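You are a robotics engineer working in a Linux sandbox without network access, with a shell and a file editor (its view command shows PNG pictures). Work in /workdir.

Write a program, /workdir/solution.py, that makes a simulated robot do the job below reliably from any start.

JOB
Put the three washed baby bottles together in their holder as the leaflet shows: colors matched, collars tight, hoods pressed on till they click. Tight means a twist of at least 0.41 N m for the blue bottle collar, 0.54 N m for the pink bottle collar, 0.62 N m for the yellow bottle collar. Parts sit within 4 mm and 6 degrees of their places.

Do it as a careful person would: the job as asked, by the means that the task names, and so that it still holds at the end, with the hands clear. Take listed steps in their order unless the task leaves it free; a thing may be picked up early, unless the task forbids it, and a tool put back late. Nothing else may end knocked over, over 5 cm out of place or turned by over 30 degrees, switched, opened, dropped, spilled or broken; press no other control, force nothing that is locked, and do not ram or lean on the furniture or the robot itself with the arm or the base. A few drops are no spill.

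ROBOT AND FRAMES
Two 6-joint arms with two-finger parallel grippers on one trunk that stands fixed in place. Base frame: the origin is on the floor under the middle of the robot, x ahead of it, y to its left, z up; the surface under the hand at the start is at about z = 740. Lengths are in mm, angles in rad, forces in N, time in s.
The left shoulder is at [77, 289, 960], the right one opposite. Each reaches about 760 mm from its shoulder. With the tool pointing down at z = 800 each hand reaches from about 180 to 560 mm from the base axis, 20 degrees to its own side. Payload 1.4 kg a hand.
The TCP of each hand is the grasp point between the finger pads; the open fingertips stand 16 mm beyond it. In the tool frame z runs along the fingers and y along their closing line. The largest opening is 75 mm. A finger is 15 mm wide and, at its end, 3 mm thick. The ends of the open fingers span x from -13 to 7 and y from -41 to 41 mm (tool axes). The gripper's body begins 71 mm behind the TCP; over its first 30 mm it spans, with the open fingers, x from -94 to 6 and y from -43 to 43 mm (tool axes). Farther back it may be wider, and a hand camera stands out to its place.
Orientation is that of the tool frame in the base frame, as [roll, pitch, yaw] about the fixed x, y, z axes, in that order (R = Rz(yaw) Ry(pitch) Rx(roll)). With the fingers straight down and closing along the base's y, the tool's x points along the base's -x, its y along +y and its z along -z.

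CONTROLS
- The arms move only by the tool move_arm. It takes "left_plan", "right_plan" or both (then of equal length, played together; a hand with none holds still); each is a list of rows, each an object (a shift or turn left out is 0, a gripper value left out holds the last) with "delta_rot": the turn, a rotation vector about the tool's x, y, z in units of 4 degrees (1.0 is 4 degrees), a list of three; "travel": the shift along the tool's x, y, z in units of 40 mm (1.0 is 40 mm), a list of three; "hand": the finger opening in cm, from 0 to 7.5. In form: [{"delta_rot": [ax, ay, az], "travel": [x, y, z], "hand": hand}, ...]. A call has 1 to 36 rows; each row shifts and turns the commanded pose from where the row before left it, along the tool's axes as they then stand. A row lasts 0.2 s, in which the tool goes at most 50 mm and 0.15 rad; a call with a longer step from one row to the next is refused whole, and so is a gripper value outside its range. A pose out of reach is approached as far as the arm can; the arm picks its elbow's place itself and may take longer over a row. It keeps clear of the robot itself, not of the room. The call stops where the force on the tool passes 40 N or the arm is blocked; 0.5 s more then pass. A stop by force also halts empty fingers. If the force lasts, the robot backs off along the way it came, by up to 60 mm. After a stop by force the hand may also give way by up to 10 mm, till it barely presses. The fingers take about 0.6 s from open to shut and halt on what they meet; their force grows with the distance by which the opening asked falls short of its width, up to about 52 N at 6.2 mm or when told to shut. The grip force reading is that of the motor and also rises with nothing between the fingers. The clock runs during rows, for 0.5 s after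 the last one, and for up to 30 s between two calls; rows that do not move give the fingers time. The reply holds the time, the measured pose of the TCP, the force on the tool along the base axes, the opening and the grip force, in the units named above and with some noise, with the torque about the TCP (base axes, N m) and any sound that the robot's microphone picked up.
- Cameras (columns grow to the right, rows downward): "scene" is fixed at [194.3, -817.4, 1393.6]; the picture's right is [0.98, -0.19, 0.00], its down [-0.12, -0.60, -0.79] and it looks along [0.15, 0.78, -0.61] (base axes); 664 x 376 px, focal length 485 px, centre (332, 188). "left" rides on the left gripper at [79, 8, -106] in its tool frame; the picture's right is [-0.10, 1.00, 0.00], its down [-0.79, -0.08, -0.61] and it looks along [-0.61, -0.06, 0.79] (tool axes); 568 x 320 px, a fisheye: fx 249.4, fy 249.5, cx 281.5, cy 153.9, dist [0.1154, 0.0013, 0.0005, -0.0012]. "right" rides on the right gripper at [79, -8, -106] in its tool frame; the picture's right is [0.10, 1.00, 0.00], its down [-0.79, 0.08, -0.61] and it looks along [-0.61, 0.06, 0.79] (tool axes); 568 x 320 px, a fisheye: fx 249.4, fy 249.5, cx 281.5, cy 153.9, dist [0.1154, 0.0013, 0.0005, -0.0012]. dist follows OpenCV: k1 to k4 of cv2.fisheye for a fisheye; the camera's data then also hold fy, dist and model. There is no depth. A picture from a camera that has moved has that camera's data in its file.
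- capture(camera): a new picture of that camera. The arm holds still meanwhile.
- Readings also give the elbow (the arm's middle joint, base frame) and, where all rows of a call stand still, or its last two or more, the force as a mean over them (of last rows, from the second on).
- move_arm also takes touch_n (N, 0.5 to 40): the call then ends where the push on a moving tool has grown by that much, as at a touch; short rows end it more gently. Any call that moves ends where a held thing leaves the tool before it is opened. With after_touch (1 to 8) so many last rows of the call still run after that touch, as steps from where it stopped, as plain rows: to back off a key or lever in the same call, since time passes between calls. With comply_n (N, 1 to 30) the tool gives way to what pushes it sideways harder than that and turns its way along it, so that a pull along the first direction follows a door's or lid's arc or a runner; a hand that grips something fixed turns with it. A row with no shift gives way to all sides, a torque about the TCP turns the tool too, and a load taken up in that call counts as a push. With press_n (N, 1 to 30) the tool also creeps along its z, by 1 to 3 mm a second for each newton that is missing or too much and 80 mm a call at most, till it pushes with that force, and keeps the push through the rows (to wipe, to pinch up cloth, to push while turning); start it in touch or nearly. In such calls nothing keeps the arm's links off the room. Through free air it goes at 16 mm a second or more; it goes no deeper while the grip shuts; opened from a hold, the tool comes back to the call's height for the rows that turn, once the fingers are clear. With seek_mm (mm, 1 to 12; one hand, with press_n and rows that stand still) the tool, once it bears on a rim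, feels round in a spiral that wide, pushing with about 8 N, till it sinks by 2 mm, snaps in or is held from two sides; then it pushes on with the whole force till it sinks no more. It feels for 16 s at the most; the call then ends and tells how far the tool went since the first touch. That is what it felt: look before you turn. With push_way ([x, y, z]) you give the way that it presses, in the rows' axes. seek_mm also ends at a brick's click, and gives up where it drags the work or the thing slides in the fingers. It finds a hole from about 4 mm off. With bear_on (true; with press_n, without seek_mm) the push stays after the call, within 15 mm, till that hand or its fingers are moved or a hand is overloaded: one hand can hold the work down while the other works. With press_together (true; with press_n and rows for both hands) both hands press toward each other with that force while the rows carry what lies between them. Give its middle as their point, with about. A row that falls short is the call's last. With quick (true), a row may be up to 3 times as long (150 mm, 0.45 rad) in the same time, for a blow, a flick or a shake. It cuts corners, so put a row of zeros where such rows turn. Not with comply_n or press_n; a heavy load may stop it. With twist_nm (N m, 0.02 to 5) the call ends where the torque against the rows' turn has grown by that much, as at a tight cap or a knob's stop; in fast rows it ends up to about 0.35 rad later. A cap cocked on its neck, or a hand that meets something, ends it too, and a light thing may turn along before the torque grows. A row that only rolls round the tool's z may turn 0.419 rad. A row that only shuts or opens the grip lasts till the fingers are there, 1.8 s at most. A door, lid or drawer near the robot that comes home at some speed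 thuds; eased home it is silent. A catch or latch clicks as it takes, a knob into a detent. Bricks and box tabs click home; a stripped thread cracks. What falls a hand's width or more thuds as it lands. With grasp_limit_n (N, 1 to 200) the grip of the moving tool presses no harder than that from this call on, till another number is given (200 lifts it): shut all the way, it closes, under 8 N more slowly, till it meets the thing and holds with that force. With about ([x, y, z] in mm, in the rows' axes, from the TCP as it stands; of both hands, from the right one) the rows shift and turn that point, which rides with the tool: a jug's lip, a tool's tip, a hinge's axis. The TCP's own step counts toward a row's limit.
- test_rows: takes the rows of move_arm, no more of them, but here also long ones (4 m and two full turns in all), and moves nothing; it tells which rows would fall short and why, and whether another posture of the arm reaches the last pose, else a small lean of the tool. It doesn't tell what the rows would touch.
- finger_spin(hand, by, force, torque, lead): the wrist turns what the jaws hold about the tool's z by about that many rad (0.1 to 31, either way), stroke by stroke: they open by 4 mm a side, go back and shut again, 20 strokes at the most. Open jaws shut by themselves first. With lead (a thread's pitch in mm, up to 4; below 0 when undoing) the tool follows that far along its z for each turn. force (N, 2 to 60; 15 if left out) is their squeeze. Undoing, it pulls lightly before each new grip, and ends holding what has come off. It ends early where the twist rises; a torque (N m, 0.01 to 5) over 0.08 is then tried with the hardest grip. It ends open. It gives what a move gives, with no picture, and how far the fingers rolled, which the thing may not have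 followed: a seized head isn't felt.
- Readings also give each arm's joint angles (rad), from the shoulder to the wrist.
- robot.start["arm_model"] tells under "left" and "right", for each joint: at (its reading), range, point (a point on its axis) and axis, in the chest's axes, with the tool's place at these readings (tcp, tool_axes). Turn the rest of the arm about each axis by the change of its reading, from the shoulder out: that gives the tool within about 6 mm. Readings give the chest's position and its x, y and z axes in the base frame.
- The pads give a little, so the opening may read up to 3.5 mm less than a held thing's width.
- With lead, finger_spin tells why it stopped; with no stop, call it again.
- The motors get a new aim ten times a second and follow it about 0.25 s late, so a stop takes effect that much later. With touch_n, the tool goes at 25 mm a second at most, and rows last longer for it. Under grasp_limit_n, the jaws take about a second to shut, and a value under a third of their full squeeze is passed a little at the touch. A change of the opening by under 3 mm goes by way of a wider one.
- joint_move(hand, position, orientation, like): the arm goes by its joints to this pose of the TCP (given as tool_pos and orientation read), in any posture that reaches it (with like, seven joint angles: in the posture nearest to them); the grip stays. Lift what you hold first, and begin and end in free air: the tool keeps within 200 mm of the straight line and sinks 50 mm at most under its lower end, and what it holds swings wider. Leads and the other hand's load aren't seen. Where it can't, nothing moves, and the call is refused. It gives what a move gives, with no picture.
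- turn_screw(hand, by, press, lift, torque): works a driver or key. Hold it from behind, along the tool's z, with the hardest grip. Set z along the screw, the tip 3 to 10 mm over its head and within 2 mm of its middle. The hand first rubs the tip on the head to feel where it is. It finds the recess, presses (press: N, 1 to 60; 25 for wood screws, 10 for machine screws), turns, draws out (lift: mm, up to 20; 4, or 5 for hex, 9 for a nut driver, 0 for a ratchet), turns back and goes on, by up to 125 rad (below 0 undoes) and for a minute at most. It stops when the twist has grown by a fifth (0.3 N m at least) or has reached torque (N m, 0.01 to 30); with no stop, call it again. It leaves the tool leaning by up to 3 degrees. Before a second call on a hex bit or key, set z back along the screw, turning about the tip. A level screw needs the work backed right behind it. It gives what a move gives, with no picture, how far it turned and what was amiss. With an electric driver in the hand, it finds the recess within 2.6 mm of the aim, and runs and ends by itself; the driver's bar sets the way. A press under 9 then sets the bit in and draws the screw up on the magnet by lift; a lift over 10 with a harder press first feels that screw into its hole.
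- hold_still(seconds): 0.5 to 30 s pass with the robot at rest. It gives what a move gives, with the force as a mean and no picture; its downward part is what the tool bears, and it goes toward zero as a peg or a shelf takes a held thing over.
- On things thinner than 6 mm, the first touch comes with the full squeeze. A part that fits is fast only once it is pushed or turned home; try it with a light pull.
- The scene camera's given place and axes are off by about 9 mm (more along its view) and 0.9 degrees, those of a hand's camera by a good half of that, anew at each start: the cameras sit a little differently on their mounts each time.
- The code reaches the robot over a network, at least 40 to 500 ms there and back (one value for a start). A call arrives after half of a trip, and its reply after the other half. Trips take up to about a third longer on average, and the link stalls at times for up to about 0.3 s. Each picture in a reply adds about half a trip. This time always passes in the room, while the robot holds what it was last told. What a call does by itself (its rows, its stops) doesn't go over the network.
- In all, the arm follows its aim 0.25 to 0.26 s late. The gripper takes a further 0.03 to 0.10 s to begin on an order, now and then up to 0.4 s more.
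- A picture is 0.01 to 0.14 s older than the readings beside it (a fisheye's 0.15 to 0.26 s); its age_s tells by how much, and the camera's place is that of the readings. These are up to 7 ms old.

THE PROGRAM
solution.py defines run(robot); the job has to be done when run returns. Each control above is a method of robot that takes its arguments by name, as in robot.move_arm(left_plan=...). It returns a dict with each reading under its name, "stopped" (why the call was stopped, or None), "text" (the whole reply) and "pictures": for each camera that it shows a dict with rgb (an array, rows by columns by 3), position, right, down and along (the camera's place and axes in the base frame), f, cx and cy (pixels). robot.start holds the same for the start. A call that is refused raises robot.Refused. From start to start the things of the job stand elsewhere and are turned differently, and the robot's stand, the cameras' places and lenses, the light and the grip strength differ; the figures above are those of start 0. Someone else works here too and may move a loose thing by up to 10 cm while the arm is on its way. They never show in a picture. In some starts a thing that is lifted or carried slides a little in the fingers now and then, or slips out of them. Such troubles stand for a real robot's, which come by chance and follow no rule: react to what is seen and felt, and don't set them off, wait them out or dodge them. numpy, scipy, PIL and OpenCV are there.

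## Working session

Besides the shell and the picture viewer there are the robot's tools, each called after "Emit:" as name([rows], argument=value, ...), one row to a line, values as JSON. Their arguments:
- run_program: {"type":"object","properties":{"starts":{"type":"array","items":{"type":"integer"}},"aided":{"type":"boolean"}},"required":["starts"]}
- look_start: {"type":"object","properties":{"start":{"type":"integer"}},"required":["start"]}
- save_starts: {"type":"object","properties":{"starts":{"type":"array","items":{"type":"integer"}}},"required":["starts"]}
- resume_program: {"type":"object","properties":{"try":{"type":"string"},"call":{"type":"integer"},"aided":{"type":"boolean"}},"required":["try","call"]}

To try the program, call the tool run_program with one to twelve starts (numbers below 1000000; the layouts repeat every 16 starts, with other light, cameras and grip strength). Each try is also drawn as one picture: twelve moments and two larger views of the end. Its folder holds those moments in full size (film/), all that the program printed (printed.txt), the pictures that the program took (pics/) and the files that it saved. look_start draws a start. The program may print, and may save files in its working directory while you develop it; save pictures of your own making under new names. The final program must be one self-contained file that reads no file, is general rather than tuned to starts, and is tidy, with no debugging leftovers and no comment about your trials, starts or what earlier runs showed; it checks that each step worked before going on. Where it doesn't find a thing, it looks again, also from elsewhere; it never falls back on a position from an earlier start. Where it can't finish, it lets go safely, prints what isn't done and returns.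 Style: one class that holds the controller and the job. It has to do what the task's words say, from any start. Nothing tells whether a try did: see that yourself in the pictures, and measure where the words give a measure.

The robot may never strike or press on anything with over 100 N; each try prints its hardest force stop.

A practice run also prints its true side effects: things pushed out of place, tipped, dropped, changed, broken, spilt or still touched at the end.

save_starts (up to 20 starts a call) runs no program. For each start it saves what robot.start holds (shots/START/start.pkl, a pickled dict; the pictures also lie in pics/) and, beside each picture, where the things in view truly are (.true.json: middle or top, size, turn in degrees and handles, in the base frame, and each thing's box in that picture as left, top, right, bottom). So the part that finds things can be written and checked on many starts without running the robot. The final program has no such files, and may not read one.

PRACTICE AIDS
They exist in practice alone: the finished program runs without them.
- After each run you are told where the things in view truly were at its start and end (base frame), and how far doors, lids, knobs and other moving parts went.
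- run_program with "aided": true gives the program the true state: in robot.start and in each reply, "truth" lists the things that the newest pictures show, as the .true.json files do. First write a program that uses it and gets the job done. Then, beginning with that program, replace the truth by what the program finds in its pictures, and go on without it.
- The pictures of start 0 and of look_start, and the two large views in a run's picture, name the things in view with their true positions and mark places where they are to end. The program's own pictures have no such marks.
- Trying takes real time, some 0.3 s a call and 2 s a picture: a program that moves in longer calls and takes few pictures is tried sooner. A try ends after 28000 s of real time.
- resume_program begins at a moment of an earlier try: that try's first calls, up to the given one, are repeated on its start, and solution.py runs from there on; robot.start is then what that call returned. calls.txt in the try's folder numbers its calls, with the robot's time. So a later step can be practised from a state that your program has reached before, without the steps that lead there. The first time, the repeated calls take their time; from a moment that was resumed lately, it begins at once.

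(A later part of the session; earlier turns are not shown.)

```bash
cd /workdir; cat src/a_head.py src/a_const.py src/a_init.py src/b_kin.py src/c_motion.py
```

```text
"""Puts three baby bottles together in their holder, guided by the two hand cameras.

Lengths are in mm and angles in rad. A pose is a 4 x 4 matrix in the table's frame; a part's pose
has its origin at the middle of its foot and its z along the part's axis.
"""
from collections import Counter
from itertools import combinations, cycle, product
from types import SimpleNamespace

import cv2
import numpy as np
from numpy.linalg import inv, norm
from scipy.ndimage import gaussian_filter1d
from scipy.spatial.transform import Rotation

HANDS = ("left", "right")
SIDE = {"left": 1, "right": -1}
OTHER = {"left": "right", "right": "left"}
JOINTS = [0, 1, 3, 4, 5, 6]
EX, EY, EZ = np.eye(3)
TABLE = 740.0

STIFFNESS = np.array([80.0, 80, 80, 10, 10, 10])
FRICTION_LAG = np.array([4.0, 11, 10, 9, 6, 6]) / 1000
GEAR_PLAY = 0.003
STRAIGHT_ELBOW = 0.24
LINK_WEIGHTS = np.array([0.0, 12, 9, 4.5, 4, 6])

# An arm's errors: shift and turn of its base; per joint an offset, a sag per N m and the play of
# its gear; shift and turn of the camera on its mount. Expected values and their spreads.
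ERROR_MEAN = np.r_[np.zeros(12), np.radians([0, 0.05, 0.04, 0.5, 1, 0, -0.15, -0.03, 0, 0, -0.07, -0.04]),
                   np.zeros(6)]
ERROR_SPREAD = np.r_[15, 10, 8, np.radians([0.7, 1, 0.5, 0.3, 0.6, 0.6, 3, 1.5, 3]),
                     np.radians([0.001, 0.03, 0.03, 0.4, 0.5, 0.3, 0.05, 0.04, 0.03, 0.04, 0.05, 0.05]),
                     5, 5, 5, np.radians([0.4, 0.4, 0.4])]
HOME_ERROR = np.array([2.0, 8, 3])
JITTER = np.radians([0.05, 0.02, 0.02, 0.035, 0.04, 0.04])

# Where the right hand looks from (x, y, z, heading, tilt, lean to the side); the left mirrors it.
SURVEY = [(300, -330, 940, -0.3, -0.25, 0), (430, -280, 930, -0.8, 0.3, 0.2), (570, -340, 925, -0.1, 0.55, 0),
          (500, -400, 930, 1.1, 0.45, 0), (480, -220, 930, 1.5, 0.35, -0.2), (590, -170, 925, 0.3, 0.7, 0),
          (450, -120, 930, 0.1, 0.2, 0.25), (310, -130, 950, 1.0, 0.0, 0), (340, -200, 980, 0.0, -0.05, -0.2),
          (320, -400, 980, 0.7, 0.3, 0)]

#CONSTANTS


def unit(v):
    v = np.asarray(v, float)
    return v / (norm(v, axis=-1, keepdims=True) + 1e-12)


def rot(vector):
    return Rotation.from_rotvec(vector).as_matrix()


def rotvec(matrix):
    return Rotation.from_matrix(matrix).as_rotvec()


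def frame(axes, origin):
    pose = np.eye(4)
    pose[:3, :3], pose[:3, 3] = axes, origin
    return pose


def apply(pose, points):
    return np.asarray(points, float) @ pose[:3, :3].T + pose[:3, 3]


def shifted(pose, by):
    return frame(pose[:3, :3], pose[:3, 3] + by)


def turned(pose, vector, about):
    axes = rot(vector)
    return frame(axes, about - axes @ about) @ pose


def hand_pose(position, heading, tilt):
    """Fingers down, closing line level, the tips leaning by tilt toward heading."""
    return frame(rot(heading * EZ) @ rot(-tilt * EY) @ np.diag([-1.0, 1, -1]), position)


def blend(a, b, share):
    return frame(rot(share * rotvec(b[:3, :3] @ a[:3, :3].T)) @ a[:3, :3], (a + share * (b - a))[:3, 3])


def between(a, b, step, turn):
    """Poses after a, up to and including b, that start and end gently."""
    count = np.ceil(1.3 * max(norm((b - a)[:3, 3]) / step, norm(rotvec(b[:3, :3] @ a[:3, :3].T)) / turn, 0.1))
    even = np.arange(1, count + 1) / count
    return [blend(a, b, share) for share in even - 0.1 * np.sin(2 * np.pi * even)]


def nudge(twist):
    return frame(rot(twist[3:]), twist[:3])


def displaced(pose, twist):
    """The pose shifted, and turned about its own origin, along the axes that it is given in."""
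    return frame(rot(twist[3:]) @ pose[:3, :3], pose[:3, 3] + twist[:3])


def leaning(a, b):
    """The least turn that takes direction a to direction b."""
    return unit(np.cross(a, b)) * np.arctan2(norm(np.cross(a, b)), a @ b)


def raised(pose, height):
    return shifted(pose, height * EZ)


def carry(lever):
    """Maps a body's small shift and turn at one point to those at a point that lies lever farther."""
    matrix = np.eye(6)
    matrix[:3, 3:] = np.cross(np.eye(3), lever).T
    return matrix


def both(axes):
    return np.kron(np.eye(2), axes)


#HELPERS
# Half sections of the round parts: radius, height, and whether that corner shows as a line.
PROFILES = {
    "cup": [(0, 0, 0), (30, 0, 0), (31.4, 35.6, 1), (26.7, 34, 1), (27, 6, 0), (0, 6, 0)],
    "bottle": [(0, 0, 0), (25.5, 0, 0), (26, 55, 1), (26, 72, 1), (26, 77, 0), (21.8, 84.3, 0), (17.4, 93, 0),
               (17.4, 104.6, 1), (15.6, 104.6, 1), (15, 93, 0), (0, 93, 0)],
    "vent": [(0, 0, 0), (3.7, 0, 0), (3.7, 62, 0), (17, 62, 0), (17, 65, 1), (8.5, 65, 0), (8.5, 75, 1), (0, 75, 0)],
    "nipple": [(0, 0, 0), (17.1, 0, 0), (17.3, 2, 0), (13.6, 3, 0), (14, 12, 0), (11.7, 18, 0), (4.2, 24, 0),
               (5.2, 27, 0), (5.4, 31.7, 0), (4.1, 36, 0), (0, 37, 0)],
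    "collar": [(20, 0, 0), (24.5, 0, 0), (24.7, 13, 1), (21, 13, 0), (21.5, 19.7, 1), (14, 19.7, 1), (14.5, 18.5, 0),
               (20, 18, 0)],
    "hood": [(0, 0, 0), (24.4, 0, 0), (24.6, 23, 0), (21.8, 39.3, 0), (15.4, 45.1, 0), (8.2, 47.4, 0), (0, 48, 0)],
}
CUP_PITCH = 88.0

# Convex bodies of a hand in the tool's frame as rows (a, b, c, d) of a x + b y + c z <= d; the
# finger is the one on the +y side, with the gripper shut.
FINGER_PLANES = np.array([[0, -1, 0, 0], [0, 0.96, 0.28, 7.4], [1, 0, 0, 8], [-0.81, 0, 0.58, 15.8],
                          [0, 0, 1, 15], [0, 0, -1, 75]])
BODY_PLANES = np.array([[1, 0, 0, 8], [-1, 0, 0, 90], [0, 1, 0, 50], [0, -1, 0, 50], [0, 0, 1, -62],
                        [0, 0, -1, 220]])

# Brightness and two colour contrasts from red, green and blue.
OPPONENTS = np.float32([[1 / 3, 1.2, 0.7], [1 / 3, -1.2, 0.7], [1 / 3, 0, -1.4]])

COLOURS = ("blue", "pink", "yellow")
HUES = {"blue": (215, 16), "pink": (337, 24), "yellow": (48, 10), "amber": (39, 6), "green": (152, 18)}

WANTED = ([(kind, colour) for kind in ("bottle", "collar", "hood") for colour in COLOURS]
          + 3 * [("vent", "green"), ("nipple", "amber")])

# Per kind: points of its surface (radius toward the eye, height, 1 where it has the part's colour);
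# the least and the usual saturation; how well its outline usually matches; its foot over the table.
SPOTS = {"bottle": [(26, 63, 1), (26, 40, 0), (20, 87, 0)], "collar": [(23, 10, 1), (-18, 19, 1), (0, 45, 0)],
         "hood": [(24, 12, 1), (22, 30, 1), (0, 38, 1)], "nipple": [(12, 8, 1), (0, 14, 1), (0, 55, 0)],
         "vent": [(5, 71, 1), (12, 65, 1)]}
SATURATION = {"bottle": (0.22, 0.42), "collar": (0.22, 0.42), "hood": (0.1, 0.23), "nipple": (0.38, 0.54),
              "vent": (0.22, 0.42)}
USUAL_MATCH = {"bottle": 0.62, "collar": 0.85, "hood": 0.85, "nipple": 0.7, "vent": 0.55, "cup": 0.7}
STAND = {"vent": 12.0}
WORK_AREA = np.array([[150.0, -540], [820, 480]])

# Height of a part's foot over that of its cup or bottle: clear of all below it, just before the fit
# gets close, where it comes to rest, and home.
HEIGHTS = {"bottle": (36, 41, 6, 6), "vent": (105, 51, 43, 43), "nipple": (118, 117, 108, 108),
           "collar": (145, 117, 100, 94), "hood": (145, 121, 111, 108)}
TIGHT = {"blue": 0.41, "pink": 0.54, "yellow": 0.62}

# Per kind: the fingers' lowest corner over the part's foot, how far beyond the TCP the part's axis
# passes, the opening to approach with, and the width when held.
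GRASPS = {"bottle": (50.0, 0.0, 70.0, 51.0), "vent": (67.5, 9.0, 40.0, 16.3), "nipple": (4.5, 7.0, 50.0, 26.2),
          "collar": (2.5, 7.0, 68.0, 48.5), "hood": (3.5, 5.0, 68.0, 47.9)}
TILTS = (0.35, 0.5, 0.65, 0.8, 0.92)
SWINGS = np.arange(-1.5, 1.51, 0.15)

# Balls that fill a hand with its gripper shut (x, y, z, radius); the fingers' are on the +y side.
FINGER_BALLS = np.array([(-4, 1.5, 13, 2), (4, 1.5, 13, 2), (-15, 4, -2, 4), (3, 4, -2, 4), (-25, 6.5, -20, 6.5),
                         (1, 6.5, -20, 6.5), (-47, 11, -50, 11), (-24, 11, -50, 11), (-3, 11, -50, 11),
                         (-78, 12, -66, 12), (-42, 12, -66, 12), (-6, 12, -66, 12)])
BODY_BALLS = np.array([(x, y, -79, 12) for x in (-77, -41, -5) for y in (-37, 0, 37)]
                      + [(-43, 0, z, 34) for z in (-115, -155, -195, -235)]
                      + [(20, 0, -120, 10), (55, 0, -120, 10), (88, 0, -117, 21)])

# Half length, half width and height of the things that are not round.
BLOCKS = {"holder": (128.0, 40.0, 8.0), "rack": (85.0, 32.0, 74.0)}
ROBOT_STAND = [-50, 0, 0, 200, 600, 0, 925]
CRUISE = 865.0
PARKING = (283.0, 418.0, 1000.0)
TWIST_PLACE = np.array([370.0, 0, 888])
class Unfinished(Exception):
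    """A step of the job that could not be done."""


class Mishap(Exception):
    """Something went otherwise than planned; the step is worth another try."""


class Thing(SimpleNamespace):
    """A record that equals only itself."""
    __eq__, __ne__, __hash__ = object.__eq__, object.__ne__, object.__hash__


class BottleAssembler:
    """Controller and job. One Kalman filter holds the arms' errors and the poses of all parts."""

    def __init__(self, robot):
        self.robot = robot
        self.reading = robot.start
        self.mean, self.cov = np.zeros(0), np.zeros((0, 0))
        self.arms = {hand: self.make_arm(hand) for hand in HANDS}
        self.jitters = cycle([self.add_unknowns(np.zeros(6), JITTER) for _ in range(2 * len(SURVEY) + 4)])
        self.shapes = {kind: self.make_shape(kind) for kind in PROFILES}
        self.parts, self.stands, self.surroundings, self.lost = [], [], [], []
        self.wanted, self.cups = Counter(WANTED), {}
        self.holder = self.rack = self.ground = self.doubt = None
        self.shaken = self.cleared = self.checked = False

    # ---------------------------------------------------------------- filter

    def add_unknowns(self, mean, spread):
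        size = len(self.mean)
        self.mean = np.r_[self.mean, mean]
        self.cov = np.pad(self.cov, (0, len(mean)))
        self.cov[size:, size:] = np.diag(np.square(spread))
        return np.arange(size, len(self.mean))

    def forget(self, unknowns, spread):
        self.cov[unknowns], self.cov[:, unknowns], self.mean[unknowns] = 0, 0, 0
        self.cov[unknowns, unknowns] = np.square(spread)

    def learn(self, slope, surprise, noise):
        """Takes in a measurement that exceeds its prediction by surprise."""
        shared = self.cov @ slope.T
        gain = shared @ inv(slope @ shared + noise)
        self.mean = self.mean + gain @ surprise
        self.cov = self.cov - gain @ shared.T
        self.cov = (self.cov + self.cov.T) / 2

    # ---------------------------------------------------------------- kinematics

    def make_arm(self, hand):
        """The arm's geometry with all joints at zero, and its state."""
        model, chest = self.reading["arm_model"][hand], np.array(self.reading["chest position"])
        pose, points, axes = np.eye(4), [], []
        for j in JOINTS:
            points.append(apply(pose, chest + model["point"][j]))
            axes.append(np.round(pose[:3, :3] @ model["axis"][j]))
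            pose = pose @ turned(np.eye(4), -model["at"][j] * unit(model["axis"][j]), chest + model["point"][j])
        zero = pose @ frame(np.transpose(model["tool_axes"]), chest + model["tcp"])
        zero[:3, :3] = np.round(zero[:3, :3])
        points = np.array(points)
        points[:, 1] = points[0, 1]
        points[4] = points[5] = points[3] + (zero[2, 3] - points[3, 2]) * EZ
        arm = Thing(
            name=hand, side=SIDE[hand], points=points, axes=np.array(axes), zero=zero,
            limits=np.array(model["range"])[JOINTS], wrist=apply(inv(zero), points[5]),
            errors=self.add_unknowns(ERROR_MEAN, ERROR_SPREAD), jitter=self.add_unknowns(np.zeros(6), JITTER),
            play=np.zeros(6), bias=np.zeros(6), strain=np.zeros(6), parked=False, gripped=None,
            opening=75.0, tilt=0.0)
        arm.aim = self.read_pose(hand)
        arm.q = self.joints(arm, arm.aim)
        arm.mount = inv(arm.aim) @ self.read_camera(self.reading["pictures"][hand])
        tool, slope = self.true_tool(self.posture(arm))
        self.learn(slope[:3], (arm.aim - tool)[:3, 3], np.diag(np.square(HOME_ERROR)))
        return arm

    @staticmethod
    def chain(arm, q):
        """The tool's pose at joint angles q, and a point and the direction of each joint's axis."""
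        axes, origin, points, lines = np.eye(3), np.zeros(3), [], []
        for point, line, turn in zip(arm.points, arm.axes, rot(arm.axes * q[:, None])):
            points.append(origin + axes @ point)
            lines.append(axes @ line)
            axes = axes @ turn
            origin = points[-1] - axes @ point
        return frame(axes, origin) @ arm.zero, np.array(points), np.array(lines)

    @staticmethod
    def joints(arm, pose):
        """Joint angles that give the pose, elbow up; the arm is straight where the pose is too far."""
        wrist = apply(pose, arm.wrist) - arm.points[0]
        heading = np.arctan2(wrist[1], wrist[0])
        out = np.array([np.cos(heading), np.sin(heading), 0])
        x, z = pose[:3, 0], pose[:3, 2]
        pitch = np.arctan2(z @ out, z[2]) % (2 * np.pi)
        swing = np.arccos(np.clip(-arm.side * (z[1] * out[0] - z[0] * out[1]), -1, 1))
        level = out * np.cos(pitch) - EZ * np.sin(pitch)
        roll = arm.side * np.arctan2(pose[:3, 1] @ level, x @ level)
        shoulder, upper, fore, last = (complex(d[2], d[0]) for d in np.diff(arm.points[:5], axis=0))
        span = complex(wrist[2], wrist @ out) - shoulder - last * np.exp(1j * pitch)
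        cosine = (abs(span) ** 2 - abs(upper) ** 2 - abs(fore) ** 2) / (2 * abs(upper) * abs(fore))
        elbow = np.arccos(np.clip(cosine, -1, 1)) - np.angle(fore / upper)
        lift = np.angle(span / (upper + fore * np.exp(1j * elbow)))
        return np.array([-arm.side * heading, lift, elbow, pitch - lift - elbow, swing, roll])

    def loads(self, arm, q):
        """Roughly the torque of the arm's own weight on each joint, in N m."""
        tool, points, lines = self.chain(arm, q)
        centres = np.vstack([(points[:4] + points[1:5]) / 2, points[5], apply(tool, [-43, 0, -90])])
        weights = LINK_WEIGHTS[:, None]
        levers = np.cumsum((centres * weights)[::-1], 0)[::-1] - np.cumsum(weights[::-1], 0)[::-1] * points
        return (levers[:, 0] * lines[:, 1] - levers[:, 1] * lines[:, 0]) / 1000

    def base(self, arm):
        error = self.mean[arm.errors]
        return shifted(turned(np.eye(4), error[3:6], arm.points[0]), error[:3])

    def joint_errors(self, arm, loads, play, jitter):
        offset, sag, gear = self.mean[arm.errors[6:24]].reshape(3, 6)
        return offset + sag * loads + gear * play + self.mean[jitter]

    def posture(self, arm, q=None):
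        q = arm.q if q is None else q
        return SimpleNamespace(arm=arm, q=q, loads=self.loads(arm, q), play=arm.play, jitter=arm.jitter)

    def true_tool(self, posture):
        """Where the tool truly is in a posture, and how its shift and turn depend on the unknowns."""
        arm, base = posture.arm, self.base(posture.arm)
        tool, points, lines = self.chain(
            arm, posture.q + self.joint_errors(arm, posture.loads, posture.play, posture.jitter))
        by_joint = both(base[:3, :3]) @ np.vstack([np.cross(lines, tool[:3, 3] - points).T, lines.T])
        tool = base @ tool
        slope = np.zeros((6, len(self.mean)))
        slope[:, arm.errors[:24]] = np.hstack([
            carry(tool[:3, 3] - arm.points[0]), by_joint, by_joint * posture.loads, by_joint * posture.play])
        slope[:, posture.jitter] = by_joint
        return tool, slope

    def true_camera(self, posture):
        arm = posture.arm
        tool, slope = self.true_tool(posture)
        camera = tool @ arm.mount @ nudge(self.mean[arm.errors[24:]])
        slope = carry(camera[:3, 3] - tool[:3, 3]) @ slope
        slope[:, arm.errors[24:]] = both(camera[:3, :3])
        return camera, slope

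    def tool(self, arm):
        return self.true_tool(self.posture(arm))[0]

    def solve(self, arm, goal):
        """The joint readings, gear play aside, at which the tool truly is at goal."""
        q = self.joints(arm, inv(self.base(arm)) @ goal)
        return q - self.joint_errors(arm, self.loads(arm, q - self.mean[arm.errors[6:12]]), 0, arm.jitter)

    def leeway(self, arm, goal):
        """How far the joints stay from their limits and the elbow from being straight at goal."""
        q = np.array([self.joints(arm, inv(self.base(arm)) @ goal) - self.mean[arm.errors[6:12]],
                      self.joints(arm, goal)])
        return min((q - arm.limits[:, 0]).min(), (arm.limits[:, 1] - q).min(),
                   (q[:, 2].min() - STRAIGHT_ELBOW - 0.17) / 2.4)

    # ---------------------------------------------------------------- motion

    def read(self, arm, name):
        return np.array(self.reading[f"{arm.name}_{name}"])

    def read_pose(self, hand):
        axes = Rotation.from_euler("xyz", self.reading[f"{hand}_orientation"]).as_matrix()
        return frame(axes, self.reading[f"{hand}_tool_pos"])

    def take_reading(self, reply):
        self.reading = reply
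        for arm in self.arms.values():
            q = self.joints(arm, self.read_pose(arm.name))
            arm.play = np.clip(arm.play + (q - arm.q) / GEAR_PLAY, -1, 1)
            arm.q = q

    def send(self, aims, **options):
        """Plays commanded poses, a list for each hand; a number among them sets the opening."""
        plans = {}
        for hand, steps in aims.items():
            arm, rows = self.arms[hand], []
            for step in steps:
                if np.isscalar(step):
                    rows.append({"hand": step / 10})
                    continue
                shift, spin = step[:3, 3] - arm.aim[:3, 3], rotvec(arm.aim[:3, :3].T @ step[:3, :3])
                count = int(max(norm(shift) / 49, norm(spin) / 0.148)) + 1
                for i in range(count):
                    axes = arm.aim[:3, :3] @ rot(spin * i / count)
                    rows.append({"travel": (shift @ axes / count / 40).tolist(),
                                 "delta_rot": (np.degrees(spin) / count / 4).tolist()})
                arm.aim = step
            plans[hand] = rows
        length = max(map(len, plans.values()))
        for first in range(0, length, 36):
            reply = self.robot.move_arm(**options, **{
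                f"{hand}_plan": (rows + [{"travel": [0, 0, 0]}] * (length - len(rows)))[first:first + 36]
                for hand, rows in plans.items()})
            self.take_reading(reply)
            if reply["stopped"]:
                for hand in plans:
                    self.arms[hand].aim = self.read_pose(hand)
                    self.arms[hand].bias, self.arms[hand].strain = np.zeros((2, 6))
                return False
        return True

    def lead(self, arm):
        """How far each joint's command lies ahead of the joint, pushing aside."""
        return self.joints(arm, arm.aim) - arm.q - arm.bias - arm.strain

    def aims_along(self, arm, path, push):
        """Commanded poses that take the tool along true poses in spite of friction and gear play."""
        gear = self.mean[arm.errors[18:24]]
        links, lead, play, aims = arm.q + gear * arm.play, self.lead(arm), arm.play, []
        for pose in path:
            change = self.solve(arm, pose) - links
            tool, points, lines = self.chain(arm, links)
            by_joint = np.cross(lines, tool[:3, 3] - points).T
            idle = change * (abs(change) < [0, 0, 0, 0.005, 0.005, 0.005])
            change += np.r_[np.linalg.solve(by_joint[:, :3], by_joint @ idle), 0, 0, 0] - idle
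            way = np.sign(change) * (abs(change) > 0.0005)
            links = links + change * abs(way)
            lead = np.where(way, way * np.clip(way * lead, 0.8 * FRICTION_LAG, 2.5 * FRICTION_LAG), lead)
            play = np.where(way, way, play)
            arm.strain += (-push * by_joint[2] / 1000 / STIFFNESS - arm.strain) * min(1, (len(aims) + 1) / 3)
            aims.append(self.chain(arm, links - gear * play + lead + arm.bias + arm.strain)[0])
        return aims

    def paced(self, arm, path):
        """The path after its first pose, slowed where the links would not keep up with the motors."""
        offsets = [self.joints(arm, pose) - self.solve(arm, pose) for pose in path]
        counts = np.minimum(abs(np.diff(offsets, axis=0)).max(1) // 0.012 + 1, 12)
        return [blend(a, b, share) for a, b, count in zip(path, path[1:], counts)
                for share in np.arange(1, count + 1) / count]

    def move_hands(self, goals, step=40.0, turn=0.13, opening=None, push=None):
        """Takes each hand through its true poses, in free air or with a downward push; False if it was stopped."""
        aims, before = {}, {}
        for hand, poses in goals.items():
            arm = self.arms[hand]
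            path = [self.tool(arm)] * (4 if push else 1)
            for pose in poses:
                path += between(path[-1], pose, step, turn)
            steps = self.aims_along(arm, self.paced(arm, path), push or 0)
            aims[hand] = [opening] * (opening is not None) + steps + steps[-1:] * (3 if step > 20 else 2)
            before[hand] = self.solve(arm, path[-1]) - self.solve(arm, path[max(0, len(path) - 3)])
        if not self.send(aims):
            return False
        for hand, last in before.items() if push is None else ():
            arm = self.arms[hand]
            ran = abs(last) > 0.01
            arm.bias += 0.4 * ran * (self.lead(arm) - np.sign(last) * FRICTION_LAG)
            arm.play = np.where(ran, np.sign(last), arm.play)
        return True

    def move(self, arm, *poses, **manner):
        if not self.move_hands({arm.name: poses}, **manner):
            raise Mishap(f"the {arm.name} hand was stopped: {self.reading['stopped']}")

    def settle(self, arm, goal, within=0.8, tries=3):
        for _ in range(tries):
            if norm((self.tool(arm) - goal)[:3, 3] * [1, 1, 0.6]) > within:
                self.move(arm, goal, step=6)

    def slack(self, arm):
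        """The commanded pose at which the hand stays where it is and presses on nothing."""
        arm.strain = np.zeros(6)
        return self.chain(arm, arm.q + arm.bias)[0]

    def grip(self, arm, opening):
        self.send({arm.name: [opening]})
        return float(self.read(arm, "gripper_width"))

    def let_go(self, arm):
        arm.gripped = None
        if not self.send({arm.name: [self.slack(arm)] * 3 + [arm.opening]}):
            self.grip(arm, arm.opening)
```

```bash
cd /workdir; cat src/d_pictures.py src/e_parts.py
```

```text
    # ---------------------------------------------------------------- pictures

    @staticmethod
    def read_camera(picture):
        u, _, vt = np.linalg.svd(np.transpose([picture["right"], picture["down"], picture["along"]]))
        return frame(u @ vt, picture["position"])

    def look(self, arm):
        """A new picture from the hand's camera, with the postures of both arms."""
        picture = self.robot.capture(camera=arm.name)["pictures"][arm.name]
        arm.jitter = next(self.jitters)
        self.forget(arm.jitter, JITTER)
        postures = {hand: self.posture(each) for hand, each in self.arms.items()}
        postures[arm.name] = self.posture(arm, self.joints(arm, self.read_camera(picture) @ inv(arm.mount)))
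        image = np.ascontiguousarray(picture["rgb"], np.float32) / 255
        return SimpleNamespace(
            postures=postures, posture=postures[arm.name], image=image, grain=self.grain(image),
            openings={hand: float(self.read(each, "gripper_width")) for hand, each in self.arms.items()},
            focal=np.array([picture["f"], picture["fy"]]), centre=np.array([picture["cx"], picture["cy"]]),
            bend=np.r_[picture["dist"][::-1], 1])

    @staticmethod
    def grain(image):
        """The edges' direction at each pixel, as cosine and sine of twice its angle; 0 where there is none."""
        tone = cv2.GaussianBlur(np.sqrt(image), (0, 0), 0.7) @ OPPONENTS
        dx, dy = (cv2.Sobel(tone, -1, *order, scale=1 / 8) for order in ((1, 0), (0, 1)))
        xx, yy, xy = (cv2.GaussianBlur(each.sum(2), (0, 0), 0.7) for each in (dx * dx, dy * dy, dx * dy))
        return np.dstack([xx - yy, 2 * xy]) / (xx + yy + np.float32(0.012 ** 2))[..., None]

    def camera(self, view):
        return self.true_camera(view.posture)[0]

    @staticmethod
    def project(view, camera, points):
        local = (points - camera[:3, 3]) @ camera[:3, :3]
        radius = np.hypot(local[..., 0], local[..., 1]) + 1e-9
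        angle = np.minimum(np.arctan2(radius, local[..., 2]), 1.6)
        return view.centre + view.focal * local[..., :2] * (angle * np.polyval(view.bend, angle ** 2) / radius)[..., None]

    @staticmethod
    def rays(view, pixels):
        """Directions of pixels in the camera's frame."""
        flat = (pixels - view.centre) / view.focal
        angles = np.linspace(0, 1.5, 400)
        angle = np.interp(norm(flat, axis=-1), angles * np.polyval(view.bend, angles ** 2), angles)[..., None]
        return np.concatenate([unit(flat) * np.sin(angle), np.cos(angle)], -1)

    @staticmethod
    def sample(image, pixels):
        pixels = np.asarray(pixels, np.float32)
        return cv2.remap(image, pixels[..., 0], pixels[..., 1], cv2.INTER_LINEAR, borderMode=cv2.BORDER_REPLICATE)

    @staticmethod
    def inside(view, pixels, border=4):
        return np.all((pixels > border) & (pixels < np.array(view.image.shape[1::-1]) - 1 - border), -1)

    def behind_hands(self, view, eye, points, margin=1.5):
        """Which points the fingers or the body of a hand hide from eye."""
        hidden = np.zeros(len(points), bool)
        for hand, posture in view.postures.items():
            to_tool = inv(self.true_tool(posture)[0])
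            start, ends = apply(to_tool, eye), apply(to_tool, points)
            finger = FINGER_PLANES + np.outer(FINGER_PLANES[:, 1], [0, 0, 0, view.openings[hand] / 2])
            for planes in (finger, finger * [1, -1, 1, 1], BODY_PLANES):
                room = planes[:, 3] + margin * (planes[:, 1] ** 2 != 1) - planes[:, :3] @ start
                rate = (ends - start) @ planes[:, :3].T
                crossing = room / np.where(rate == 0, 1e-9, rate)
                enter = np.where(rate < 0, crossing, 0).max(1, initial=0)
                hidden |= enter < np.where(rate >= 0, crossing, 1).min(1, initial=1)
        return hidden

    # ---------------------------------------------------------------- calibration

    @staticmethod
    def survey_pose(arm, x, y, z, heading, tilt, lean):
        return hand_pose([x, -arm.side * y, z], -arm.side * heading, tilt) @ frame(rot(arm.side * lean * EX), 0)

    def survey(self):
        """Pictures of the work place from all sides, each hand on its own half."""
        views = []
        for station in SURVEY:
            self.move_hands({hand: [self.survey_pose(arm, *station)] for hand, arm in self.arms.items()})
            views += [self.look(arm) for arm in self.arms.values()]
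        return views

    def features(self, view):
        grey = np.uint8(255 * cv2.cvtColor(view.image, cv2.COLOR_RGB2GRAY))
        keys, marks = cv2.SIFT_create(1200, 3, 0.015, enable_precise_upscale=True).detectAndCompute(grey, None)
        rays, camera = self.rays(view, np.array([key.pt for key in keys])), self.camera(view)
        free = ~self.behind_hands(view, camera[:3, 3], apply(camera, 500 * rays), margin=8)
        return rays[free], np.sqrt(marks / marks.sum(1, keepdims=True))[free]

    def calibrate(self, views):
        """Finds the arms' errors for which the rays to features seen in two pictures meet."""
        features, pairs = [self.features(view) for view in views], []
        for i, j in combinations(range(len(views)), 2):
            unlike = 1 - features[i][1] @ features[j][1].T
            best = unlike.argmin(1)
            first, second = np.partition(unlike, 1, 1)[:, :2].T
            good = (first < 0.55 * second) & (unlike.argmin(0)[best] == np.arange(len(best)))
            if good.sum() >= 12:
                pairs.append((i, j, features[i][0][good], features[j][0][best[good]]))
        prior_mean, prior = self.mean.copy(), inv(self.cov)
        for scale in np.r_[np.geomspace(0.06, 0.002, 14), [0.002] * 6]:
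            cameras, slopes = zip(*(self.true_camera(view.posture) for view in views))
            weight, pull = np.zeros((6 * len(views),) * 2), np.zeros(6 * len(views))
            for i, j, u, v in pairs:
                u, v = u @ cameras[i][:3, :3].T, v @ cameras[j][:3, :3].T
                span = cameras[j][:3, 3] - cameras[i][:3, 3]
                normal, by_u, by_v = np.cross(u, v), np.cross(v, span), np.cross(span, u)
                size = np.sqrt((by_u ** 2 + by_v ** 2).sum(1))[:, None]
                miss = normal @ span / size[:, 0]
                by_span = normal / size - np.outer(miss, span) / (span @ span)
                slope = np.hstack([-by_span, np.cross(u, by_u) / size, by_span, np.cross(v, by_v) / size])
                trust = slope.T / (scale * (1 + (miss / scale) ** 2)) ** 2 / (1 + len(miss) / 150)
                index = np.r_[6 * i:6 * i + 6, 6 * j:6 * j + 6]
                weight[np.ix_(index, index)] += trust @ slope
                pull[index] -= trust @ miss
            slopes = np.vstack(slopes)
            self.cov = inv(prior + slopes.T @ weight @ slopes)
            self.mean = self.mean + self.cov @ (slopes.T @ pull + prior @ (prior_mean - self.mean))

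    # ---------------------------------------------------------------- parts

    @staticmethod
    def make_shape(kind):
        table = np.array(PROFILES[kind], float)
        corners = table[:, :2]
        sides = np.roll(corners, -1, 0) - corners
        normals = unit(sides[:, ::-1] * [1, -1])
        solid = np.zeros((480, 160), np.uint8)
        cv2.fillPoly(solid, [np.int32((corners + [0, 1]) * 64)], 1, shift=4)
        return SimpleNamespace(
            corners=corners, sides=sides, normals=normals, lined=table[:, 2] > 0, solid=solid.astype(bool),
            convex=(np.roll(normals, 1, 0) * sides).sum(1) < 0, radius=corners[:, 0].max(), height=corners[:, 1].max())

    def add_part(self, kind, colour, pose, spread, parent=None):
        """A part whose pose is given in its parent's frame: another part, an arm's tool, or the table's."""
        part = Thing(kind=kind, colour=colour, shape=self.shapes.get(kind), parent=parent, local=pose,
                     unknowns=self.add_unknowns(np.zeros(6), spread), place=None, seated=False, misses=0,
                     turned=0.0, tight=False, slot=0.0)
        (self.parts if part.shape else self.stands).append(part)
        return part

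    def locate(self, thing, view=None):
        """The pose of a part or a tool, and how its shift and turn depend on the unknowns."""
        if thing is None:
            return np.eye(4), np.zeros((6, len(self.mean)))
        if hasattr(thing, "mount"):
            return self.true_tool(view.postures[thing.name] if view else self.posture(thing))
        base, slope = self.locate(thing.parent, view)
        pose = base @ displaced(thing.local, self.mean[thing.unknowns])
        slope = carry(pose[:3, 3] - base[:3, 3]) @ slope
        slope[:, thing.unknowns] += both(base[:3, :3])
        return pose, slope

    def pose(self, thing, view=None):
        return self.locate(thing, view)[0]

    def attach(self, part, parent):
        """Lets the part ride with another parent from where it is now."""
        (pose, slope), (base, base_slope) = self.locate(part), self.locate(parent)
        slope = both(base[:3, :3].T) @ (slope - carry(pose[:3, 3] - base[:3, 3]) @ base_slope)
        shared = slope @ self.cov
        shared[:, part.unknowns] = shared @ slope.T
        self.cov[part.unknowns], self.cov[:, part.unknowns] = shared, shared.T
        self.mean[part.unknowns] = 0
        part.parent, part.local = parent, inv(base) @ pose

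    def loosen(self, part, spread):
        """Allows for a shift and turn of the part, along its parent's axes, that nothing has measured."""
        self.cov[part.unknowns, part.unknowns] += np.square(spread)

    def put(self, part, parent, pose, spread):
        """Forgets what was known of the part's pose."""
        part.parent, part.local = parent, pose
        self.forget(part.unknowns, spread)

    def local(self, part):
        return displaced(part.local, self.mean[part.unknowns])

    def pin(self, part, foot, axis, spread):
        """Learns that the part has this foot and axis in its parent's frame."""
        slope, now = np.zeros((6, len(self.mean))), self.local(part)
        slope[:, part.unknowns] = np.eye(6)
        self.learn(slope, np.r_[foot - now[:3, 3], leaning(now[:3, 2], axis)], np.diag(np.square(spread)))

    def chain_of(self, part):
        """The part and the things on the table that carry it."""
        return [part] + (self.chain_of(part.parent) if hasattr(part.parent, "kind") else [])

    def disturb(self, part, size):
        """Allows for the part, and what carries it, having been pushed by about size."""
        for each in self.chain_of(part):
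            if each.parent is None:
                self.loosen(each, size * np.array([1, 1, 0, 0, 0, 0 if each.shape else 0.008]))
            elif hasattr(each.parent, "mount"):
                self.loosen(each, size * np.array([1, 0, 1, 0, 0.02, 0]))
            elif each.kind != "cup":
                self.loosen(each, min(size, 1) * np.array([0.4, 0.4, 0.2, 0.004, 0.004, 0]))

    # ---------------------------------------------------------------- outlines

    @staticmethod
    def behind_solid(shape, eye, points):
        """Which points a round solid hides from eye, all in the solid's frame."""
        ways = unit(eye - points)
        nearest = ((EZ * shape.height / 2 - points) * ways).sum(1)
        size = np.hypot(shape.radius, shape.height / 2)
        along = np.maximum(nearest - size, 0)[:, None] + np.r_[0.7:8:0.7, 8:2 * size:2]
        probes = points[:, None] + ways[:, None] * along[..., None]
        rows = np.clip(probes[..., 2] * 4 + 4.5, 0, 479).astype(int)
        return shape.solid[rows, np.minimum(np.hypot(probes[..., 0], probes[..., 1]) * 4 + 0.5, 159).astype(int)].any(1)

    def outline(self, shape, eye, spacing):
        """Points of the edges that a round solid shows to eye, and their directions, in its own frame."""
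        (radii, heights), (outward, upward) = shape.corners.T, shape.normals.T
        distance, rise = np.hypot(eye[0], eye[1]), upward * (eye[2] - heights) - outward * radii
        counts = (2 * np.pi * radii / spacing).astype(int)
        corner = np.repeat(np.arange(len(counts)), counts)
        around = np.concatenate([(np.arange(count) + 0.5) * 2 * np.pi / max(count, 1) for count in counts])
        ahead, before = (outward[k] * distance * np.cos(around) + rise[k] > 0 for k in (corner, corner - 1))
        shown = (ahead ^ before) & shape.convex[corner] | ahead & before & shape.lined[corner]
        corner, around = corner[shown], around[shown]
        rows = [np.c_[shape.corners[corner], around, np.zeros((len(corner), 2)),
                      unit(shape.normals[corner] + shape.normals[corner - 1])]]
        for k in np.nonzero(outward * distance > abs(rise))[0]:
            cosine = -rise[k] / (outward[k] * distance)
            count = int(norm(shape.sides[k]) / spacing * np.sqrt(1 - cosine ** 2) + 0.7)
            rows += [np.r_[shape.corners[k] + shape.sides[k] * (i + 0.5) / count, way * np.arccos(cosine),
                           unit(shape.sides[k]), shape.normals[k]][None] for i in range(count) for way in (1, -1)]
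        rows = np.vstack(rows)
        around = rows[:, 2] + np.arctan2(eye[1], eye[0])
        spokes = np.c_[np.cos(around), np.sin(around), 0 * around]
        points, ways, normals = (spokes * rows[:, [k]] + EZ * rows[:, [k + 1]] for k in (0, 3, 5))
        ways += np.cross(EZ, spokes) * (norm(ways, axis=1, keepdims=True) == 0)
        seen = ~self.behind_solid(shape, eye, points + 0.35 * normals)
        return points[seen], ways[seen]

    def in_sight(self, view, camera, points, ignore=()):
        """Which points lie in the picture with no hand and no other part before them."""
        eye = camera[:3, 3]
        seen = self.inside(view, self.project(view, camera, points)) & ~self.behind_hands(view, eye, points)
        middle = points.mean(0)
        size = norm(points - middle, axis=1).max()
        for part in self.parts:
            if seen.any() and part not in ignore:
                pose = self.pose(part, view)
                centre = apply(pose, EZ * part.shape.height / 2) - eye
                nearest = np.clip(centre @ (middle - eye) / norm(middle - eye) ** 2, 0, 1) * (middle - eye)
                if norm(centre - nearest) < size + np.hypot(part.shape.radius, part.shape.height / 2):
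                    to_part = inv(pose)
                    seen &= ~self.behind_solid(part.shape, apply(to_part, eye), apply(to_part, points))
        return seen

    def expected_edges(self, view, shape, pose, ignore):
        """The outline in the picture: pixels, their normals, and how they move with the part's shift and turn."""
        camera = self.camera(view)
        eye = apply(inv(pose), camera[:3, 3])
        pixel = norm(eye - EZ * shape.height / 2) / view.focal[0]
        if not self.inside(view, self.project(view, camera, apply(pose, EZ * shape.height / 2)), -shape.height / pixel):
            return None
        points, ways = self.outline(shape, eye, max(2.0, 2.5 * pixel))
        points, ways = apply(pose, points), ways @ pose[:3, :3].T
        seen = self.in_sight(view, camera, points, ignore)
        if seen.sum() < 10:
            return None
        points, pixels = points[seen], self.project(view, camera, points[seen])
        by_shift = np.stack([self.project(view, camera, points + 0.1 * axis) - pixels for axis in np.eye(3)], -1) * 10
        normals = unit(np.einsum("nij,nj->ni", by_shift, ways[seen]))[:, ::-1] * [1, -1]
        across = np.einsum("ni,nij->nj", normals, by_shift)
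        return SimpleNamespace(view=view, pixels=pixels, normals=normals, by_shift=by_shift, pixel=pixel,
                               slope=np.c_[across, np.cross(points - pose[:3, 3], across)], share=seen.mean())

    def find_edges(self, edges, reach):
        """Notes how far off, along each normal, the picture has an edge, and how clear it is."""
        steps = np.arange(-reach - 2, reach + 2.1, 0.5)
        lines = edges.pixels[:, None] + edges.normals[:, None] * steps[:, None]
        sideways = (edges.normals[:, ::-1] * [1, -1])[:, None]
        colours = sum(self.sample(edges.view.image, lines + k * sideways) for k in (-1, 0, 1)) / 3
        change = norm(gaussian_filter1d(colours, 1.2, axis=1, order=1) @ OPPONENTS, axis=2)
        change /= np.sqrt(colours.mean((1, 2)) + 0.02)[:, None]
        peaks = np.zeros_like(change)
        peaks[:, 4:-4] = change[:, 4:-4] * (change[:, 4:-4] >= np.maximum(change[:, 3:-5], change[:, 5:-3]))
        best = np.clip((np.sqrt(peaks) * np.exp(-0.5 * (steps / reach) ** 2)).argmax(1), 1, len(steps) - 2)
        low, top, high = (change[np.arange(len(best)), best + k] for k in (-1, 0, 1))
        edges.offsets = steps[best] + 0.25 * (low - high) / np.minimum(low - 2 * top + high, -1e-6)
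        edges.clarity = np.minimum(peaks[np.arange(len(best)), best] / 0.02, 1)

    def agreement(self, edges, shifts):
        """For each shift of the part, how many outline points lie on an edge of their direction."""
        x, y = edges.normals.T
        pixels = edges.pixels + (shifts @ edges.by_shift.reshape(-1, 3).T).reshape(len(shifts), -1, 2)
        return self.sample(edges.view.grain, pixels).reshape(len(shifts), -1) @ np.c_[x * x - y * y, 2 * x * y].ravel()

    def fit(self, views, shape, pose, cov, ignore=()):
        """The shift and turn, likely under cov, that lays a part's outline on the pictures' edges."""
        def expect(twist):
            found = (self.expected_edges(view, shape, displaced(pose, twist), ignore) for view in views)
            return [edges for edges in found if edges]

        outlines = expect(np.zeros(6))
        if not outlines:
            return None
        variances, axes = np.linalg.eigh(cov[:3, :3])
        step = max(1.3 * np.median([edges.pixel for edges in outlines]), np.prod(np.sqrt(variances)) ** (1 / 3) / 3)
        counts = np.minimum(2.5 * np.sqrt(variances) // step, 12)
        grid = np.array(list(product(*(np.arange(-count, count + 1) for count in counts)))) * step
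        score = sum(self.agreement(edges, grid @ axes.T) for edges in outlines)
        score = score / sum(len(edges.pixels) for edges in outlines) - 0.008 * (grid ** 2 / variances).sum(1)
        twist = cov[:, :3] @ inv(cov[:3, :3]) @ axes @ grid[score.argmax()]
        for reach in (4, 3, 2):
            outlines = expect(twist)
            if not outlines:
                return None
            for edges in outlines:
                self.find_edges(edges, reach)
                edges.offsets += edges.slope @ twist
            for _ in range(5):
                for edges in outlines:
                    edges.miss = edges.offsets - edges.slope @ twist
                    edges.trust = edges.clarity / (1 + (edges.miss * 4 / reach) ** 2) / (0.6 + len(edges.miss) / 100)
                twist = np.linalg.solve(inv(cov) + sum(e.slope.T * e.trust @ e.slope for e in outlines),
                                        sum(e.slope.T @ (e.trust * e.offsets) for e in outlines))
        for edges in outlines:
            edges.match = self.agreement(edges, np.zeros((1, 3)))[0] / len(edges.pixels)
        match = np.average([edges.match for edges in outlines], weights=[len(edges.pixels) for edges in outlines])
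        return SimpleNamespace(twist=twist, pose=displaced(pose, twist), outlines=outlines, match=match)

    def relative(self, view, part):
        """The part's pose, and how it depends on the unknowns as seen from the view's camera."""
        (pose, slope), (camera, camera_slope) = self.locate(part, view), self.true_camera(view.posture)
        return pose, slope - carry(pose[:3, 3] - camera[:3, 3]) @ camera_slope, pose[:3, 3] - camera[:3, 3]

    def sight(self, view, part):
        """Looks for the part near its expected place and learns from it.

        Gives how well its outline matched, 1 being usual, or None if it is out of sight."""
        pose, slope, ray = self.relative(view, part)
        cov, usual = slope @ self.cov @ slope.T, USUAL_MATCH[part.kind]
        found = self.fit([view], part.shape, pose, cov + np.diag(np.square([1, 1, 1, 0.006, 0.006, 0.006])), [part])
        if not found or len(found.outlines[0].pixels) < 25 or found.outlines[0].share < 0.15:
            return None
        if found.match < 0.7 * usual:
            slack = [5, 5, 5, 0.08, 0.08, 0.08] if self.carrier(part) else [5, 5, 1.5, 0.01, 0.01, 0.01]
            other = self.fit([view], part.shape, pose, cov + np.diag(np.square(slack)), [part])
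            if other and other.match > max(0.75 * usual, found.match + 0.25 * usual):
                found = other
        if found.match > 0.55 * usual:
            edges = found.outlines[0]
            root = np.linalg.cholesky(edges.slope.T * edges.trust @ edges.slope + 1e-6 * np.eye(6)).T
            blur = np.diag(np.square([0.1 + 0.15 * edges.pixel] * 3 + [0.01] * 3))
            blur[:3, :3] += np.outer(ray, ray) * (0.005 + 0.2 * edges.pixel / part.shape.radius) ** 2
            centred = root @ carry(-pose[:3, 2] * part.shape.height / 2)
            surprise = np.linalg.solve(root.T, edges.slope.T @ (edges.trust * edges.offsets))
            noise = np.eye(6) + centred @ blur @ centred.T
            if surprise @ inv(root @ cov @ root.T + noise) @ surprise > 20:
                self.disturb(part, max(1, norm(found.twist[:3])))
            self.learn(root @ slope, surprise, noise)
        return found.match / usual

    def carrier(self, part):
        """The arm that carries the part, or None."""
        return self.chain_of(part)[-1].parent
```

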